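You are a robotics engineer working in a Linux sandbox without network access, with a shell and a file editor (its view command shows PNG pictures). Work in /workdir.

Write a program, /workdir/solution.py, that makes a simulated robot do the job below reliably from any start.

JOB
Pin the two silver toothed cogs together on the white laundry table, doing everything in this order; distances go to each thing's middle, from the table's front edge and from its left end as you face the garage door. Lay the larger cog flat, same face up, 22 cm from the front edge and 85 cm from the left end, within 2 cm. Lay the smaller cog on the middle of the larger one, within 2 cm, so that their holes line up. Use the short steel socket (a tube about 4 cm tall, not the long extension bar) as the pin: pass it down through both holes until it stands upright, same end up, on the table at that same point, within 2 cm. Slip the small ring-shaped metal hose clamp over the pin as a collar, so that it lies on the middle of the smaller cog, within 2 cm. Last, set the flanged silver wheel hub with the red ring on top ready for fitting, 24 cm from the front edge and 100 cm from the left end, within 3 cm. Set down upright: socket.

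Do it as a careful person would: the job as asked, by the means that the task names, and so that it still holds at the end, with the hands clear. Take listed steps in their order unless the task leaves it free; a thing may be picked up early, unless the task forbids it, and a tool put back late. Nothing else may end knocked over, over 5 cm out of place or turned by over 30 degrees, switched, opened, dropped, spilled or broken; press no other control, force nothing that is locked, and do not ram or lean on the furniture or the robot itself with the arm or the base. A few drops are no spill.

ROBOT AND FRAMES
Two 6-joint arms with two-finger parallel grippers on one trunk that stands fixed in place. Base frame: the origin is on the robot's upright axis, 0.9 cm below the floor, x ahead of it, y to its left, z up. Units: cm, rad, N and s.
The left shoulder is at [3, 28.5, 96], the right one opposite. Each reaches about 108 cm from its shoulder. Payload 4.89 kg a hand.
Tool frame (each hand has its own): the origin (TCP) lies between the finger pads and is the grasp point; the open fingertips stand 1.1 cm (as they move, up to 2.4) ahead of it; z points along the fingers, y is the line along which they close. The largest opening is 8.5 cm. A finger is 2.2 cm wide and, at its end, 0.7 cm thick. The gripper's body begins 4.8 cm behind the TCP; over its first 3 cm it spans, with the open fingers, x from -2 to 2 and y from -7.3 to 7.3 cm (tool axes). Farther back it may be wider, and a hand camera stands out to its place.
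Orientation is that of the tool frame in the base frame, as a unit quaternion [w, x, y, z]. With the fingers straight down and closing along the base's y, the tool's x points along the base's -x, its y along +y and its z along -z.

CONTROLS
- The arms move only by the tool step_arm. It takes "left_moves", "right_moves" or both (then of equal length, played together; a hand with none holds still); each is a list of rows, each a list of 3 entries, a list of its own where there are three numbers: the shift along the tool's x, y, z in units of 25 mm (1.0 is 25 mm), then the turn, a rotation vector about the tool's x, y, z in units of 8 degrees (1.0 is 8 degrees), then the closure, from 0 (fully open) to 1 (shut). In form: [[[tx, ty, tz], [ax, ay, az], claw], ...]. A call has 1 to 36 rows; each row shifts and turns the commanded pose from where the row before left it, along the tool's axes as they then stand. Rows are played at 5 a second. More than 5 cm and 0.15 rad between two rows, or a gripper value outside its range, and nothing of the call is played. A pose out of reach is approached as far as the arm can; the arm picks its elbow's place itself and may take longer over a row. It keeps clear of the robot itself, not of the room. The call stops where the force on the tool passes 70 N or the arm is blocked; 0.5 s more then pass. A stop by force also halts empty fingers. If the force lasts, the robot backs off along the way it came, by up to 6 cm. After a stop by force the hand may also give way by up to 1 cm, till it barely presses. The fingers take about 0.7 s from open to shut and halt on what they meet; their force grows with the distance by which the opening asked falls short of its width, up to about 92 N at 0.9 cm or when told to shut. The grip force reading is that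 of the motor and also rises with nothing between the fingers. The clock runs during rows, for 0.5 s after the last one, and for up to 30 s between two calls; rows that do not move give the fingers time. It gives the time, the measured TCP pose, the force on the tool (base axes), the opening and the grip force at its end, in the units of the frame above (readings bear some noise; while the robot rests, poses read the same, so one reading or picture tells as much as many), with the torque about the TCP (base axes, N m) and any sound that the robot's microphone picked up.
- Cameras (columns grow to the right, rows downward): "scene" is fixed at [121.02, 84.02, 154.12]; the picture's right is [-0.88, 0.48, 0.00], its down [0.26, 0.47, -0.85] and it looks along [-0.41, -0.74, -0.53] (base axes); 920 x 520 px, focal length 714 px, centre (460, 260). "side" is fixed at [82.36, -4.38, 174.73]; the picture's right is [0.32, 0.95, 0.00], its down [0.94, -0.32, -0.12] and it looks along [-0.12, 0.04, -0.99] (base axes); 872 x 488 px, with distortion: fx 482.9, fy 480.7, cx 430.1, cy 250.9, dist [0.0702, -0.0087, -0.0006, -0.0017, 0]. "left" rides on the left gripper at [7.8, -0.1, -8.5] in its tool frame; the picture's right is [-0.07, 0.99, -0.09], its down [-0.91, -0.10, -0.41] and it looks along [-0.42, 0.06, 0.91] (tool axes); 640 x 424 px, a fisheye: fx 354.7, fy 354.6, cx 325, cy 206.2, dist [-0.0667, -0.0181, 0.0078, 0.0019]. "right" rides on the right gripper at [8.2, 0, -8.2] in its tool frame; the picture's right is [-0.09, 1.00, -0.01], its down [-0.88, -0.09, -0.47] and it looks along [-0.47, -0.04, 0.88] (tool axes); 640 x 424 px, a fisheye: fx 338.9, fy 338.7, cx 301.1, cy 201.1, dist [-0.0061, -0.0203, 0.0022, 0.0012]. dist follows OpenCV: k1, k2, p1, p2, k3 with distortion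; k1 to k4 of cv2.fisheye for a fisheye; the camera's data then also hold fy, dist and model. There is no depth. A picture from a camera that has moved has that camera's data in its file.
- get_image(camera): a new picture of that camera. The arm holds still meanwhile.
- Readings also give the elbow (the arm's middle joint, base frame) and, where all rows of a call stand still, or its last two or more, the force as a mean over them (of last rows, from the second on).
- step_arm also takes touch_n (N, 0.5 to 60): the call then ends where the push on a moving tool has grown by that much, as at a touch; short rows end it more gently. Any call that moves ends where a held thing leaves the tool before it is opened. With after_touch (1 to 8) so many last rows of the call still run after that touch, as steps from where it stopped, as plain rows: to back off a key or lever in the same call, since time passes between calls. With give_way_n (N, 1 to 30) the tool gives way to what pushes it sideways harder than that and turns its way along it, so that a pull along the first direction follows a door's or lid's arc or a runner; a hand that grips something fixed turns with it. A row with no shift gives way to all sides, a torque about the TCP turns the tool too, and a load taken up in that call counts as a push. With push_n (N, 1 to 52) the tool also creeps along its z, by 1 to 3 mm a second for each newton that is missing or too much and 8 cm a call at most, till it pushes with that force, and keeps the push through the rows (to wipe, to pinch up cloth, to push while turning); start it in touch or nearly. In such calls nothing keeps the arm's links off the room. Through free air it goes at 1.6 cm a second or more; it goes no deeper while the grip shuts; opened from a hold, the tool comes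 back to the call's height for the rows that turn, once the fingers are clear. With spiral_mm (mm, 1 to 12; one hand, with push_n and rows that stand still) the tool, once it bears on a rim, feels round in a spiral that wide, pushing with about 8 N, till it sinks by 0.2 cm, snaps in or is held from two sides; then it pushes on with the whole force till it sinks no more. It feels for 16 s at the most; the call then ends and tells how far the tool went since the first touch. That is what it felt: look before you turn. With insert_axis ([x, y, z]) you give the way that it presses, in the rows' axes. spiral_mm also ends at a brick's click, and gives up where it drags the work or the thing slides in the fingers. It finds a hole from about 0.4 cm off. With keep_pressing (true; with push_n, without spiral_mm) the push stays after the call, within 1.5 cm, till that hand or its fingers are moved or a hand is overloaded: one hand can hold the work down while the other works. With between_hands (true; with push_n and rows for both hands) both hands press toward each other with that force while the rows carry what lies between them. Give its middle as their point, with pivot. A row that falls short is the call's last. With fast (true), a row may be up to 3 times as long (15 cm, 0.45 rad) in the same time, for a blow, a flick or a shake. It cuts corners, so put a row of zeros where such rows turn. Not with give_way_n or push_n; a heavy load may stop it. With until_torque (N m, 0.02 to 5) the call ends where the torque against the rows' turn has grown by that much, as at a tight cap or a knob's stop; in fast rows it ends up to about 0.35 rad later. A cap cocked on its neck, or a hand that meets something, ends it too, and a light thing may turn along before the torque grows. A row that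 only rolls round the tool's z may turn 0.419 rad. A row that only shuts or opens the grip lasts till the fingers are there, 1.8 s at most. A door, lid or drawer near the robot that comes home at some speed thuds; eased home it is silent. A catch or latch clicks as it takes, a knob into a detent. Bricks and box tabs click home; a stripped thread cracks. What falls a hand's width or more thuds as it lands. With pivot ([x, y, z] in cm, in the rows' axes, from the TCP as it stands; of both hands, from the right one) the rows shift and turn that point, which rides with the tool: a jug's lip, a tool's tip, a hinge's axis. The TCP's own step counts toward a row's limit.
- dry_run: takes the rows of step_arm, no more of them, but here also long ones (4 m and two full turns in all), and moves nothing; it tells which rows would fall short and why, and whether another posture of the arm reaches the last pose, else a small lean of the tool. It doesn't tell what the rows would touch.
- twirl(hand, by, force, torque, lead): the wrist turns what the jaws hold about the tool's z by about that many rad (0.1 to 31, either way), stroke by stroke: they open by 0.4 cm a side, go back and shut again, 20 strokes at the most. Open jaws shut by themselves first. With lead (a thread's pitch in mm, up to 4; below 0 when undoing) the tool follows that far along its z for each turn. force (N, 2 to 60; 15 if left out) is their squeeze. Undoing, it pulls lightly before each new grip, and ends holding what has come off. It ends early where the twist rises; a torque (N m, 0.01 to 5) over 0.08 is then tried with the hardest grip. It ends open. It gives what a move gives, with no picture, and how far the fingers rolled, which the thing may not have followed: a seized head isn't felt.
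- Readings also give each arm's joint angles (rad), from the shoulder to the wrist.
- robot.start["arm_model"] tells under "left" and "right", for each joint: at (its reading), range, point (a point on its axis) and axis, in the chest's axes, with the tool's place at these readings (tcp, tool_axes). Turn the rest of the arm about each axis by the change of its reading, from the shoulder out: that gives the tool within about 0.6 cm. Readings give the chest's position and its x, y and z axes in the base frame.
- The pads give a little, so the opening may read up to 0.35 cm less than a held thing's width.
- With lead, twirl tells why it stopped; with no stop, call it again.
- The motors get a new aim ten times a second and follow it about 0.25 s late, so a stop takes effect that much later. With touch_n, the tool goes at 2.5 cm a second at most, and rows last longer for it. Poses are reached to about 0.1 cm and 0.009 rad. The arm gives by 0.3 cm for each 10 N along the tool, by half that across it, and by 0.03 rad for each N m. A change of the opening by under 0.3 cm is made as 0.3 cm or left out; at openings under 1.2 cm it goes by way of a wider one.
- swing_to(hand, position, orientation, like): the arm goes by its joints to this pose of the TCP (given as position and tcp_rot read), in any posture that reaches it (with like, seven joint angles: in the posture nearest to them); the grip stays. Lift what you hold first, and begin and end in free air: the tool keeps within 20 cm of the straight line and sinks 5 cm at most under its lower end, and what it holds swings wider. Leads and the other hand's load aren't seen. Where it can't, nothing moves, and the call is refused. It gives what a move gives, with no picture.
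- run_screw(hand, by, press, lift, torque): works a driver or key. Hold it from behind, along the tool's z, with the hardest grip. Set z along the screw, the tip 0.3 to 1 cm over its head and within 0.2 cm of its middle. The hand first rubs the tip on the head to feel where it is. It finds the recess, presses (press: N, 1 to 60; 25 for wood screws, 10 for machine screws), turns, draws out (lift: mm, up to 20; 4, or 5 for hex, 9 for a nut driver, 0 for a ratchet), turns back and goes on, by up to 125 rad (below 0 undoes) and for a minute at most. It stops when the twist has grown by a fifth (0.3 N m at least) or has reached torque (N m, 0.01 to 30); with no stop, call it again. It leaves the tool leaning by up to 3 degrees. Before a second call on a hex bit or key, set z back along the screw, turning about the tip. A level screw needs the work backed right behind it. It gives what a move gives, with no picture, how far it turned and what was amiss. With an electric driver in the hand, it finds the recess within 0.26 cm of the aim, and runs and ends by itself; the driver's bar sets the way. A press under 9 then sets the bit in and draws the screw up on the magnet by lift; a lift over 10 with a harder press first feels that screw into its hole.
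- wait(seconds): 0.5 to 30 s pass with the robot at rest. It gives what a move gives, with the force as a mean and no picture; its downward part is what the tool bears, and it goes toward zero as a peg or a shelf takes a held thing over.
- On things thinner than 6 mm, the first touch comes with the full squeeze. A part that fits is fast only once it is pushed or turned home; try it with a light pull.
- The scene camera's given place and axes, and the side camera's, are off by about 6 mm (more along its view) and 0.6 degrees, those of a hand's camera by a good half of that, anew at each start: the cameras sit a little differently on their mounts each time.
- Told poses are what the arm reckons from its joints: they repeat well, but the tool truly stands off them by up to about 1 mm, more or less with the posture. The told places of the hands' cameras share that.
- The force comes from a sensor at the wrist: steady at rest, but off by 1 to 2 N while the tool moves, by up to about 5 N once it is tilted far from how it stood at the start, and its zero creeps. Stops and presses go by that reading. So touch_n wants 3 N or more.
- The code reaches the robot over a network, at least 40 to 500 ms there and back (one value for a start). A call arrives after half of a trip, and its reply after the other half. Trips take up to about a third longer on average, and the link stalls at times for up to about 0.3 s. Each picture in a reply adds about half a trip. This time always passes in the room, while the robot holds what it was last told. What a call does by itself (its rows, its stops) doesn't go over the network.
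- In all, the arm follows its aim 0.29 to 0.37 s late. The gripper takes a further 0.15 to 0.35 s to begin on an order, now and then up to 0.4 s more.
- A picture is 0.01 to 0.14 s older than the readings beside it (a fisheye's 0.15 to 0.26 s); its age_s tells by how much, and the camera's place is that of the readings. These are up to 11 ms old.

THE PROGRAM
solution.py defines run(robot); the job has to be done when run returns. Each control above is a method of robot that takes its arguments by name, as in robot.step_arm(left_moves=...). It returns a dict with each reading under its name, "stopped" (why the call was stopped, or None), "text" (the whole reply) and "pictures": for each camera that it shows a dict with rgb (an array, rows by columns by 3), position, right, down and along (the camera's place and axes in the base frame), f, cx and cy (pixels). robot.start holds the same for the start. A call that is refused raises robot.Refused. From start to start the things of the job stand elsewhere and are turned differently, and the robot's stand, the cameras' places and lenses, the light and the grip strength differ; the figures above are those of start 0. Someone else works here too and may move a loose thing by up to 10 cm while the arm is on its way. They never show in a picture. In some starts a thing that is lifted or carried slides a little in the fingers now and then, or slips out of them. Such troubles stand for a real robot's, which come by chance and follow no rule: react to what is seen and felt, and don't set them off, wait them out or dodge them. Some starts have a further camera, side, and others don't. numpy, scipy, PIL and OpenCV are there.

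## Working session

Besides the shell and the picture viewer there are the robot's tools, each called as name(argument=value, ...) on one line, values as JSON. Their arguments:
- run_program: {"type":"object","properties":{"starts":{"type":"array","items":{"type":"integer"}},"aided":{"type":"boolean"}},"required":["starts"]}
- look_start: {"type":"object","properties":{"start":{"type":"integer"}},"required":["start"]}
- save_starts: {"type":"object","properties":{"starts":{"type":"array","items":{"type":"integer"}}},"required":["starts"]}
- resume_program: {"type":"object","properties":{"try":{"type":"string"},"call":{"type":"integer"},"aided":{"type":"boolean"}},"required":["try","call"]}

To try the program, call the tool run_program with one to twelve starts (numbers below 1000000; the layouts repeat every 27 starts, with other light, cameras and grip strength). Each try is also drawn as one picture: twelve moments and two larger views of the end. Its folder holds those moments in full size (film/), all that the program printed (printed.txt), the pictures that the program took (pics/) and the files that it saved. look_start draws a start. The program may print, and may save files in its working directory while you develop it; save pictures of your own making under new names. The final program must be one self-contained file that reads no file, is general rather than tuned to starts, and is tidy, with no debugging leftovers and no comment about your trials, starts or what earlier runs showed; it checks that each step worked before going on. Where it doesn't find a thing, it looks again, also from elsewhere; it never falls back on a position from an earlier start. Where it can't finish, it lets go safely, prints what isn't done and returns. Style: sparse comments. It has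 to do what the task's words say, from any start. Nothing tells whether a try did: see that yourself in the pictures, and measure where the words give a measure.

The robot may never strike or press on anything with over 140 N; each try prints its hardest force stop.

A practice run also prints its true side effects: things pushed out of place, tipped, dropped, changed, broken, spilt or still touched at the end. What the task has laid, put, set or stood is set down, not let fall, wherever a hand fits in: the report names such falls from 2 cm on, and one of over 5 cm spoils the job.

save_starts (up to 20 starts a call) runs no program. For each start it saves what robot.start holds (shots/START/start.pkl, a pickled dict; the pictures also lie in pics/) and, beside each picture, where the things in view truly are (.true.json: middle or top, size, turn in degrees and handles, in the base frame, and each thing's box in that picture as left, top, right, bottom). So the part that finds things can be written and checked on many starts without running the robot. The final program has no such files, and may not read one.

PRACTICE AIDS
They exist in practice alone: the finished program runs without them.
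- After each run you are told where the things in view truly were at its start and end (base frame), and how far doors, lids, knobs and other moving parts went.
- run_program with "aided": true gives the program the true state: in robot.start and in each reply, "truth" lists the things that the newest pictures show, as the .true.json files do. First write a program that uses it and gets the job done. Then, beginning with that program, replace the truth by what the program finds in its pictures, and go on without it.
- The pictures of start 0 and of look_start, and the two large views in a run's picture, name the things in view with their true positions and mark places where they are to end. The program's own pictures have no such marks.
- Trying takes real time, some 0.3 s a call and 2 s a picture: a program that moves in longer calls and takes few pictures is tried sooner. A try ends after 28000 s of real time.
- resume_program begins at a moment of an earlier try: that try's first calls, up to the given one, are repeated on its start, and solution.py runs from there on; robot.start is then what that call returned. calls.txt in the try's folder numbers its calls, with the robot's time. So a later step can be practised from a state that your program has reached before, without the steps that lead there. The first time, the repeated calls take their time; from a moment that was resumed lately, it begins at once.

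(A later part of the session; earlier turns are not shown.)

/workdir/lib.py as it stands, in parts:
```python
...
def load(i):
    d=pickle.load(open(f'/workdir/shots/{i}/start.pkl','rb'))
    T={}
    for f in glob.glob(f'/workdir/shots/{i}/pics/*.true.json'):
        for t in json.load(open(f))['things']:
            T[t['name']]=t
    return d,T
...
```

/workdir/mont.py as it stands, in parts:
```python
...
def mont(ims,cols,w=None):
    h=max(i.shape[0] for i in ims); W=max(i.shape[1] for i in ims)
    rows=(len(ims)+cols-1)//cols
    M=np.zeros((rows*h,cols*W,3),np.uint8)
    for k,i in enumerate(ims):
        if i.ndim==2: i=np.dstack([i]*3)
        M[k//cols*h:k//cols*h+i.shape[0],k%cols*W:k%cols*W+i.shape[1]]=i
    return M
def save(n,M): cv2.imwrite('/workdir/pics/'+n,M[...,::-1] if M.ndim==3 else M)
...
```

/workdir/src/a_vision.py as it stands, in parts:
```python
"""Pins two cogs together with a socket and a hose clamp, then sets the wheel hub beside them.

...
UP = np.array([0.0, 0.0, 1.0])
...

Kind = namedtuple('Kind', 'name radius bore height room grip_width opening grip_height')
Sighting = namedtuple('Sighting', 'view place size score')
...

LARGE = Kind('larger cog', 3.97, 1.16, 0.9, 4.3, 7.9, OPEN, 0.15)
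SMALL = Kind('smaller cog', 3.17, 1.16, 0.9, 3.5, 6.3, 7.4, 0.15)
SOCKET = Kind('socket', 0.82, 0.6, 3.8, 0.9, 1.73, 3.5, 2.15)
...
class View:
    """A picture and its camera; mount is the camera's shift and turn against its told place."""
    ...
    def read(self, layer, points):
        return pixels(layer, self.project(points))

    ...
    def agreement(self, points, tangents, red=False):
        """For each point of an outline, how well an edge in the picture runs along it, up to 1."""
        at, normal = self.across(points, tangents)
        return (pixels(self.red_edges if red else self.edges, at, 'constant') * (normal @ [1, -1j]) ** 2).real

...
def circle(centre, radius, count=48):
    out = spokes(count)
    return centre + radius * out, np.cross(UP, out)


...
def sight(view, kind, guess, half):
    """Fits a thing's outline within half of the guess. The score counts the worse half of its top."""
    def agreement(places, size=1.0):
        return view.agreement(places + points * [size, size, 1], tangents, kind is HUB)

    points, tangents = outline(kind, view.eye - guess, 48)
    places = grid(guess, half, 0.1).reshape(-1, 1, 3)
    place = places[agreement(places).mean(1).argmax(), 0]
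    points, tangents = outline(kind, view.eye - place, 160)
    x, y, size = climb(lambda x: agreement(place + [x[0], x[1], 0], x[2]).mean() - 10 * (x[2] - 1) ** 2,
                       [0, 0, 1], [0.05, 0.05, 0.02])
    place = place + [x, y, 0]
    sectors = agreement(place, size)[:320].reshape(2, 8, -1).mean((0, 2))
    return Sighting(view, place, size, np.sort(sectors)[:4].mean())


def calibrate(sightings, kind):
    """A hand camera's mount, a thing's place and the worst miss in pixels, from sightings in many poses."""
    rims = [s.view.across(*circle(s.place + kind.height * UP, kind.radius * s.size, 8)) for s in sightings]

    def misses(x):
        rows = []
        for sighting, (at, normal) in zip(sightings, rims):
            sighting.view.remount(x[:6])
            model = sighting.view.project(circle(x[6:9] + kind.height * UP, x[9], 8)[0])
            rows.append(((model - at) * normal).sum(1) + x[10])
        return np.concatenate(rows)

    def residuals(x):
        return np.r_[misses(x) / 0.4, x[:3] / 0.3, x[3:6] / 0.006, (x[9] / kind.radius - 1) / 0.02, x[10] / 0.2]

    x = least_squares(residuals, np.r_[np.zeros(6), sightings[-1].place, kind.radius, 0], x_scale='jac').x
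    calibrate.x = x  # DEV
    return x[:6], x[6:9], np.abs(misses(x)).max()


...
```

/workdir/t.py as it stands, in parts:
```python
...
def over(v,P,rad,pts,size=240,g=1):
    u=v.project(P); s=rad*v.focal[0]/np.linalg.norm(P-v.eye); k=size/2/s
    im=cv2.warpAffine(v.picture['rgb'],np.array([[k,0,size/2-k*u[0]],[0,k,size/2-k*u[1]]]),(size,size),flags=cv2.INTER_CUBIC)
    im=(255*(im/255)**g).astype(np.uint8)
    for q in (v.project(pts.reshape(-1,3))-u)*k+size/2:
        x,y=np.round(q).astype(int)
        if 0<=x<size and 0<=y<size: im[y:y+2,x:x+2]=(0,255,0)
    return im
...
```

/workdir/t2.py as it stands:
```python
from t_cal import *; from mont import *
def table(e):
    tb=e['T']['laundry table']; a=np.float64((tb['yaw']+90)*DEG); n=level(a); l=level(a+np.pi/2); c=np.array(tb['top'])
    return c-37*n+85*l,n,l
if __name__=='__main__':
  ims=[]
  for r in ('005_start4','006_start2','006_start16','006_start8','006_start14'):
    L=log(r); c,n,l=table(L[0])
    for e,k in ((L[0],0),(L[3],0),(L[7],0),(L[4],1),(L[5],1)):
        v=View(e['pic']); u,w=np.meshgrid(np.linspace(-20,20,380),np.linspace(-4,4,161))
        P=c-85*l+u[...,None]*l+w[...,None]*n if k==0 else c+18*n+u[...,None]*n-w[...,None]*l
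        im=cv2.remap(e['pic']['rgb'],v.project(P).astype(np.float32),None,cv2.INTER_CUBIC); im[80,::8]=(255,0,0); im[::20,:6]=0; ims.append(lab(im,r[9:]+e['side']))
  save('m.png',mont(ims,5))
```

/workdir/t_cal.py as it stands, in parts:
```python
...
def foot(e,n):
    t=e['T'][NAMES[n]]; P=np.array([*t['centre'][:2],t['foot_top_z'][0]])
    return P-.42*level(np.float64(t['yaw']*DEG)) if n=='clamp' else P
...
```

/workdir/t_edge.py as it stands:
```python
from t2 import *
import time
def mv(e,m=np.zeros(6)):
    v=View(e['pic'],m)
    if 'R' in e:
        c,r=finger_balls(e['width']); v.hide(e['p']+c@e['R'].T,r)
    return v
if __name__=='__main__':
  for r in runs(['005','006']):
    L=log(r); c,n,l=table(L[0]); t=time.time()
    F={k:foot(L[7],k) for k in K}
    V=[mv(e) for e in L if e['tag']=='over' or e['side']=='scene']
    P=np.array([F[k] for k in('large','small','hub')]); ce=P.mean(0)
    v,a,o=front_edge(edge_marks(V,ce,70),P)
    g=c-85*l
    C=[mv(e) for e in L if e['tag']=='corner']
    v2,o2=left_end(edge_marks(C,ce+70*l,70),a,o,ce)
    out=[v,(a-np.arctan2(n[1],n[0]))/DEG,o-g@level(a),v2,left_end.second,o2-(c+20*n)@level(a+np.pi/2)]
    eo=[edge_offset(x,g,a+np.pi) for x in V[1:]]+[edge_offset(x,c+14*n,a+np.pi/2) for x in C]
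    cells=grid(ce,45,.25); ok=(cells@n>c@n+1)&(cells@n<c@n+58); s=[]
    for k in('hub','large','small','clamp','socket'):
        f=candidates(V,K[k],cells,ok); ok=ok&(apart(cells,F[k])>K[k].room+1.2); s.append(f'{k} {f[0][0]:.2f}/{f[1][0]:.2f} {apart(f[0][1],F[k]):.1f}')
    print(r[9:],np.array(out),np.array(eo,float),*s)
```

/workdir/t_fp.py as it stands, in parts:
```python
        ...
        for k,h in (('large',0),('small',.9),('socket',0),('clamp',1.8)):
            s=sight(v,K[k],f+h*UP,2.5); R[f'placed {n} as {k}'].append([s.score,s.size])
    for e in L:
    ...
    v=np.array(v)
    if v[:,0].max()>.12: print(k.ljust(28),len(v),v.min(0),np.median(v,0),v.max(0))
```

```bash
cd /workdir && sed -i 's/agreement(place, size)\[:320\].reshape(2, 8, -1).mean((0, 2))/agreement(place, size)[:160].reshape(8, -1).mean(1)/' src/a_vision.py && sed -i 's/v\[:,0\].max()>.12/v[:,0].max()>.05/' t_fp.py && python3 t_fp.py | tail -n +16
```

```text
top large as large           9 [0.41 0.99] [0.45 0.99] [0.49 1.  ]
top large as socket          9 [0.01 0.99] [0.07 1.  ] [0.16 1.02]
top large as clamp           9 [-0.03  0.96] [0.04 0.99] [0.06 1.  ]
top small as large           9 [0.02 1.  ] [0.03 1.02] [0.05 1.04]
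top small as small           9 [0.41 0.99] [0.44 1.  ] [0.48 1.  ]
top small as socket          9 [0.   0.99] [0.05 1.  ] [0.1  1.01]
top socket as socket         9 [0.23 0.98] [0.52 0.98] [0.63 0.99]
top socket as clamp          9 [0.01 0.99] [0.03 0.99] [0.08 1.  ]
top clamp as socket          9 [-0.03  0.99] [0.02 1.  ] [0.16 1.03]
top clamp as clamp           9 [0.18 0.97] [0.25 0.98] [0.43 1.  ]
top hub as large             9 [0.02 0.89] [0.06 1.  ] [0.49 1.02]
top hub as small             9 [0.02 1.  ] [0.19 1.03] [0.56 1.04]
top hub as clamp             9 [0.04 1.01] [0.08 1.02] [0.15 1.03]
top hub as hub               9 [0.85 0.96] [0.88 0.98] [0.89 0.99]
placed large as large        9 [0.4  0.99] [0.48 0.99] [0.51 1.  ]
placed large as socket       9 [0.02 0.99] [0.05 1.  ] [0.09 1.02]
placed large as clamp        9 [0.02 0.97] [0.03 0.98] [0.08 1.  ]
placed small as large        9 [0.31 0.99] [0.4  0.99] [0.43 1.  ]
placed small as small        9 [0.03 0.96] [0.06 0.98] [0.14 0.99]
placed small as socket       9 [-0.    0.99] [0.05 1.01] [0.11 1.02]
placed small as clamp        9 [-0.02  0.97] [0.04 0.98] [0.08 1.  ]
placed socket as large       9 [0.33 0.99] [0.41 0.99] [0.46 1.  ]
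placed socket as small       9 [0.03 0.98] [0.09 0.99] [0.17 1.  ]
placed socket as socket      9 [0.35 1.  ] [0.47 1.01] [0.57 1.02]
placed socket as clamp       9 [-0.02  0.98] [0.03 0.99] [0.06 1.  ]
placed clamp as large        9 [-0.07  0.99] [0.38 1.  ] [0.44 1.02]
placed clamp as small        9 [-0.03  0.97] [-0.01  1.01] [0.1  1.03]
placed clamp as socket       9 [0.23 1.  ] [0.51 1.01] [0.7  1.01]
placed clamp as clamp        9 [0.17 0.99] [0.22 1.01] [0.29 1.02]
over large                   17 [ 0.06 -0.09] [ 0.18 -0.03] [ 0.42 -0.  ]
over small                   18 [ 0.03 -0.04] [ 0.18 -0.01] [0.33 0.04]
over socket                  11 [ 0.07 -0.04] [ 0.12 -0.01] [0.38 0.01]
over clamp                   18 [ 0.15 -0.03] [0.38 0.  ] [0.59 0.03]
over hub                     13 [ 0. -0.] [0.39 0.  ] [0.51 0.  ]
cal large                    9 [ 0.35 -0.06] [ 0.41 -0.03] [ 0.46 -0.01]
cal small                    9 [ 0.14 -0.11] [ 0.26 -0.03] [0.38 0.  ]
cal socket                   7 [ 0.22 -0.04] [ 0.48 -0.  ] [0.56 0.01]
cal clamp                    6 [ 0.1  -0.02] [ 0.39 -0.01] [0.53 0.02]
hover_large                  9 [0.43 0.99 0.03] [0.45 1.   0.07] [0.52 1.01 0.2 ]
hover_small                  9 [0.39 0.99 0.03] [0.49 1.   0.08] [0.56 1.01 0.19]
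hover_socket                 9 [0.26 0.97 0.03] [0.67 0.98 0.06] [0.79 1.   0.19]
hover_clamp                  9 [0.04 1.   0.03] [0.11 1.01 0.1 ] [0.21 1.02 0.23]
hover_hub                    9 [0.81 0.97 0.05] [0.83 0.99 0.09] [0.86 0.99 0.24]
near_large                   9 [0.42 0.98 0.04] [0.46 1.   0.11] [0.53 1.01 0.15]
near_small                   9 [0.38 0.98 0.04] [0.49 0.99 0.11] [0.56 1.01 0.2 ]
near_socket                  9 [0.17 0.96 0.02] [0.6  0.98 0.09] [0.81 1.   0.17]
near_clamp                   9 [0.01 1.   0.02] [0.11 1.01 0.14] [0.2  1.02 0.21]
over_large                   9 [0.36 0.99 0.03] [0.43 1.   0.07] [0.5  1.02 0.22]
over_small                   9 [0.21 0.99 0.05] [0.36 1.   0.08] [0.47 1.03 0.28]
over_socket                  9 [0.07 0.96 0.02] [0.13 1.   0.08] [0.31 1.02 0.21]
over_clamp                   9 [0.04 1.01 0.06] [0.08 1.02 0.13] [0.24 1.04 0.3 ]
over_hub                     9 [0.39 0.96 0.03] [0.72 0.99 0.1 ] [0.85 1.01 0.43]
cal hub                      6 [0.27 0.  ] [0.65 0.  ] [0.82 0.  ]
```

```bash
cd /workdir && python3 - <<'E'
s=open('src/a_vision.py').read()
s=s.replace("""    sectors = agreement(place, size)[:160].reshape(8, -1).mean(1)
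    return Sighting(view, place, size, np.sort(sectors)[:4].mean())""","""    rim, bore = agreement(place, size)[:320].reshape(2, 8, -1).mean(2)
    return Sighting(view, place, size, min(np.median(rim), np.sort(rim + bore)[:4].mean() / 2))""")
open('src/a_vision.py','w').write(s)
E
python3 t_fp.py | tail -n +16 | cut -c1-100; python3 - <<'E'
from t_edge import *; from t import over
M=pickle.load(open('mounts2.pkl','rb')); ims=[]
for r in ['005_start4']+[f'006_start{i}' for i in (2,3,8,11,12)]:
    E={e['tag']:e for e in log(r)}
    for tg in ('small','clamp'):
        e=E['placed '+NAMES[tg]]; v=View(e['pic'],M[r]); f=foot(e,'small'); s=sight(v,SMALL,f,2)
        ims.append(lab(over(v,f+UP,4.8,circle(s.place+.9*UP,3.17*s.size,12)[0],320,.6),round(s.score,2)))
save('m.png',mont(ims[::2]+ims[1::2],6))
E
```

```text
top large as large           9 [0.31 0.99] [0.38 0.99] [0.51 1.  ]
top large as socket          9 [0.04 0.99] [0.08 1.  ] [0.13 1.02]
top large as clamp           9 [-0.04  0.96] [0.05 0.99] [0.1 1. ]
top small as large           9 [0.03 1.  ] [0.05 1.02] [0.08 1.04]
top small as small           9 [0.27 0.99] [0.38 1.  ] [0.49 1.  ]
top small as socket          9 [0.04 0.99] [0.07 1.  ] [0.13 1.01]
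top socket as socket         9 [0.33 0.98] [0.4  0.98] [0.49 0.99]
top socket as clamp          9 [0.03 0.99] [0.05 0.99] [0.08 1.  ]
top clamp as socket          9 [-0.    0.99] [0.05 1.  ] [0.1  1.03]
top clamp as clamp           9 [0.26 0.97] [0.4  0.98] [0.46 1.  ]
top hub as large             9 [0.04 0.89] [0.07 1.  ] [0.39 1.02]
top hub as small             9 [0.12 1.  ] [0.22 1.03] [0.28 1.04]
top hub as clamp             9 [0.02 1.01] [0.06 1.02] [0.1  1.03]
top hub as hub               9 [0.84 0.96] [0.88 0.98] [0.89 0.99]
placed large as large        9 [0.23 0.99] [0.37 0.99] [0.5 1. ]
placed large as socket       9 [0.06 0.99] [0.09 1.  ] [0.12 1.02]
placed large as clamp        9 [0.02 0.97] [0.05 0.98] [0.06 1.  ]
placed small as large        9 [0.3  0.99] [0.4  0.99] [0.44 1.  ]
placed small as small        9 [0.06 0.96] [0.13 0.98] [0.23 0.99]
placed small as socket       9 [0.01 0.99] [0.05 1.01] [0.09 1.02]
placed small as clamp        9 [-0.03  0.97] [0.04 0.98] [0.08 1.  ]
placed socket as large       9 [0.27 0.99] [0.31 0.99] [0.36 1.  ]
placed socket as small       9 [0.08 0.98] [0.15 0.99] [0.18 1.  ]
placed socket as socket      9 [0.39 1.  ] [0.42 1.01] [0.49 1.02]
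placed socket as clamp       9 [-0.02  0.98] [0.04 0.99] [0.09 1.  ]
placed clamp as large        9 [0.05 0.99] [0.24 1.  ] [0.3  1.02]
placed clamp as small        9 [0.05 0.97] [0.1  1.01] [0.15 1.03]
placed clamp as socket       9 [0.36 1.  ] [0.41 1.01] [0.51 1.01]
placed clamp as clamp        9 [0.24 0.99] [0.39 1.01] [0.44 1.02]
over large                   17 [ 0.07 -0.05] [ 0.2  -0.01] [0.28 0.01]
over small                   18 [ 0.04 -0.03] [ 0.18 -0.  ] [0.32 0.06]
over socket                  11 [ 0.1  -0.02] [ 0.19 -0.01] [0.51 0.01]
over clamp                   18 [ 0.19 -0.02] [0.49 0.  ] [0.63 0.03]
over hub                     13 [ 0. -0.] [0.31 0.  ] [0.49 0.  ]
cal large                    9 [ 0.25 -0.04] [ 0.31 -0.01] [ 0.44 -0.01]
cal small                    9 [ 0.11 -0.06] [ 0.24 -0.02] [0.31 0.01]
cal socket                   7 [ 0.26 -0.02] [0.51 0.  ] [0.64 0.03]
cal clamp                    6 [ 0.12 -0.02] [ 0.43 -0.  ] [0.59 0.02]
hover_large                  9 [0.31 0.99 0.03] [0.37 1.   0.07] [0.4  1.01 0.2 ]
hover_small                  9 [0.31 0.99 0.03] [0.39 1.   0.08] [0.48 1.01 0.19]
hover_socket                 9 [0.34 0.97 0.03] [0.39 0.98 0.06] [0.43 1.   0.19]
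hover_clamp                  9 [0.11 1.   0.03] [0.26 1.01 0.1 ] [0.37 1.02 0.23]
hover_hub                    9 [0.74 0.97 0.05] [0.79 0.99 0.09] [0.88 0.99 0.24]
near_large                   9 [0.31 0.98 0.04] [0.39 1.   0.11] [0.45 1.01 0.15]
near_small                   9 [0.33 0.98 0.04] [0.36 0.99 0.11] [0.47 1.01 0.2 ]
near_socket                  9 [0.26 0.96 0.02] [0.42 0.98 0.09] [0.5  1.   0.17]
near_clamp                   9 [0.01 1.   0.02] [0.21 1.01 0.14] [0.39 1.02 0.21]
over_large                   9 [0.29 0.99 0.03] [0.36 1.   0.07] [0.41 1.02 0.22]
over_small                   9 [0.31 0.99 0.05] [0.43 1.   0.08] [0.48 1.03 0.28]
over_socket                  9 [0.17 0.96 0.02] [0.25 1.   0.08] [0.27 1.02 0.21]
over_clamp                   9 [0.15 1.01 0.06] [0.19 1.02 0.13] [0.31 1.04 0.3 ]
over_hub                     9 [0.53 0.96 0.03] [0.72 0.99 0.1 ] [0.83 1.01 0.43]
cal hub                      6 [0.38 0.  ] [0.61 0.  ] [0.77 0.  ]
```

View /workdir/pics/m.png

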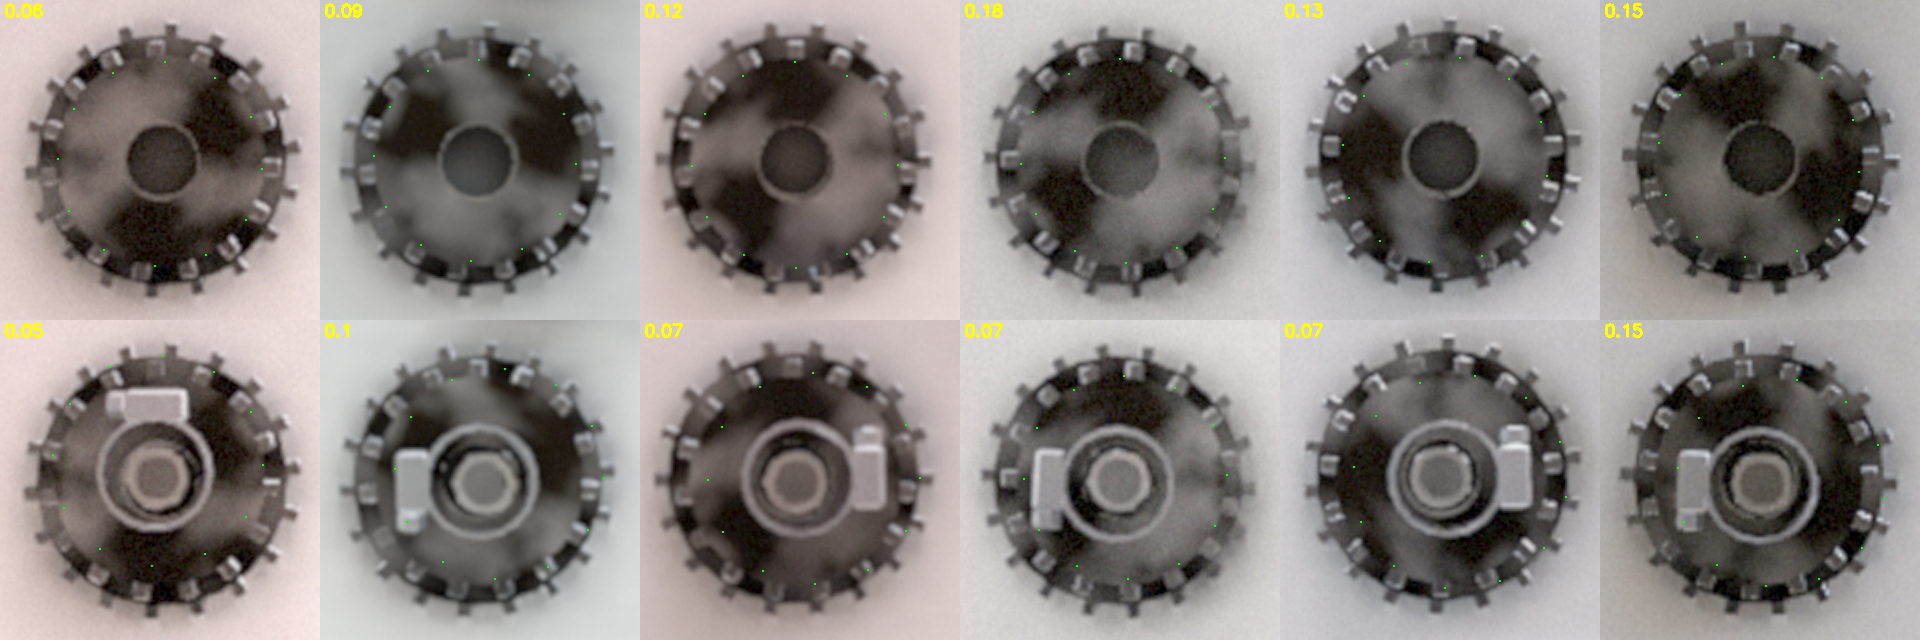

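```bash
cd /workdir && python3 - <<'E'
s=open('src/a_vision.py').read()
a=s.index("    rim, bore = agreement"); b=s.index("def calibrate")
s=s[:a]+'''    sectors = np.sort(agreement(place, size)[:320].reshape(2, 8, -1).mean((0, 2)))
    if kind.teeth:
        return Sighting(view, place, size, min(sectors.mean(), toothing(view, kind, place, size) - 0.12))
    return Sighting(view, place, size, sectors[:5].mean())


def toothing(view, kind, place, size):
    """How strongly the brightness round a cog's rim repeats with its number of teeth."""
    ring = sum(view.read(view.gray, circle(place + kind.height * UP, kind.radius * size + out, 180)[0])
               for out in (0.08, 0.16, 0.24))
    spectrum = np.abs(np.fft.rfft(np.sqrt(ring + 0.1)))
    return 0.7 * spectrum[kind.teeth] / (np.linalg.norm(spectrum[9:]) + 0.5)


'''+s[b:]
s=s.replace("'name radius bore height room","'name teeth radius bore height room").replace("'larger cog', ","'larger cog', 18, ").replace("'smaller cog', ","'smaller cog', 15, ")
for n in ('socket','hose clamp','wheel hub'): s=s.replace(f"'{n}', ",f"'{n}', 0, ")
s=s.replace(" The score counts the worse half of its top.","")
open('src/a_vision.py','w').write(s)
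E
sed -i 's/v\[:,0\].max()>.05/v[:,0].max()>.07/; s/f+h\*UP,2.5/f+h*UP,.6/' t_fp.py; python3 t_fp.py | tail -n +16 | cut -c1-100
```

```text
top large as large           9 [0.23 0.99] [0.4  0.99] [0.41 1.  ]
top large as socket          9 [0.06 0.99] [0.11 1.  ] [0.14 1.02]
top large as clamp           9 [-0.01  0.96] [0.06 0.99] [0.12 1.  ]
top small as small           9 [0.36 0.99] [0.4 1. ] [0.43 1.  ]
top small as socket          9 [0.06 0.99] [0.11 1.  ] [0.14 1.01]
top socket as socket         9 [0.34 0.98] [0.41 0.98] [0.49 0.99]
top socket as clamp          9 [0.04 0.99] [0.06 0.99] [0.09 1.  ]
top clamp as socket          9 [0.02 0.99] [0.06 1.  ] [0.11 1.03]
top clamp as clamp           9 [0.34 0.97] [0.42 0.98] [0.5 1. ]
top hub as clamp             9 [0.03 1.01] [0.1  1.02] [0.12 1.03]
top hub as hub               9 [0.85 0.96] [0.88 0.98] [0.89 0.99]
placed large as large        9 [0.34 0.99] [0.4  0.99] [0.41 1.  ]
placed large as socket       9 [0.03 0.99] [0.08 1.  ] [0.13 1.02]
placed small as large        9 [0.35 0.99] [0.41 0.99] [0.43 1.  ]
placed small as small        9 [0.28 0.96] [0.32 0.98] [0.37 0.99]
placed small as socket       9 [0.03 0.99] [0.09 1.01] [0.11 1.02]
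placed socket as large       9 [0.34 0.99] [0.37 0.99] [0.4 1. ]
placed socket as small       9 [0.21 0.98] [0.25 0.99] [0.28 1.  ]
placed socket as socket      9 [0.41 1.  ] [0.42 1.01] [0.5  1.02]
placed clamp as large        9 [0.27 0.99] [0.31 1.  ] [0.33 1.02]
placed clamp as small        9 [-0.09  0.97] [0.14 1.01] [0.24 1.03]
placed clamp as socket       9 [0.38 1.  ] [0.42 1.01] [0.52 1.01]
placed clamp as clamp        9 [0.4  0.99] [0.42 1.01] [0.45 1.02]
over large                   17 [-0.03 -0.09] [ 0.21 -0.03] [0.39 0.03]
over small                   18 [-0.1  -0.07] [0.14 0.02] [0.33 0.13]
over socket                  11 [ 0.21 -0.02] [0.31 0.  ] [0.54 0.04]
over clamp                   18 [ 0.27 -0.02] [0.54 0.01] [0.65 0.03]
over hub                     13 [ 0. -0.] [0.34 0.  ] [0.5 0. ]
cal large                    9 [ 0.34 -0.12] [ 0.42 -0.03] [0.47 0.02]
cal small                    9 [ 0.07 -0.08] [0.19 0.02] [0.37 0.04]
cal socket                   7 [ 0.41 -0.02] [0.53 0.01] [0.65 0.06]
cal clamp                    6 [ 0.19 -0.01] [ 0.49 -0.  ] [0.61 0.02]
hover_large                  9 [0.23 0.99 0.03] [0.33 1.   0.07] [0.37 1.01 0.2 ]
hover_small                  9 [0.21 0.99 0.03] [0.33 1.   0.08] [0.4  1.01 0.19]
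hover_socket                 9 [0.39 0.97 0.03] [0.4  0.98 0.06] [0.43 1.   0.19]
hover_clamp                  9 [0.23 1.   0.03] [0.43 1.01 0.1 ] [0.45 1.02 0.23]
hover_hub                    9 [0.75 0.97 0.05] [0.8  0.99 0.09] [0.88 0.99 0.24]
near_large                   9 [0.14 0.98 0.04] [0.24 1.   0.11] [0.3  1.01 0.15]
near_small                   9 [0.13 0.98 0.04] [0.26 0.99 0.11] [0.35 1.01 0.2 ]
near_socket                  9 [0.37 0.96 0.02] [0.42 0.98 0.09] [0.51 1.   0.17]
near_clamp                   9 [0.26 1.   0.02] [0.41 1.01 0.14] [0.43 1.02 0.21]
over_large                   9 [0.06 0.99 0.03] [0.17 1.   0.07] [0.22 1.02 0.22]
over_small                   9 [-0.04  0.99  0.05] [0.13 1.   0.08] [0.22 1.03 0.28]
over_socket                  9 [0.24 0.96 0.02] [0.31 1.   0.08] [0.44 1.02 0.21]
over_clamp                   9 [0.21 1.01 0.06] [0.27 1.02 0.13] [0.38 1.04 0.3 ]
over_hub                     9 [0.56 0.96 0.03] [0.73 0.99 0.1 ] [0.83 1.01 0.43]
cal hub                      6 [0.43 0.  ] [0.62 0.  ] [0.78 0.  ]
```

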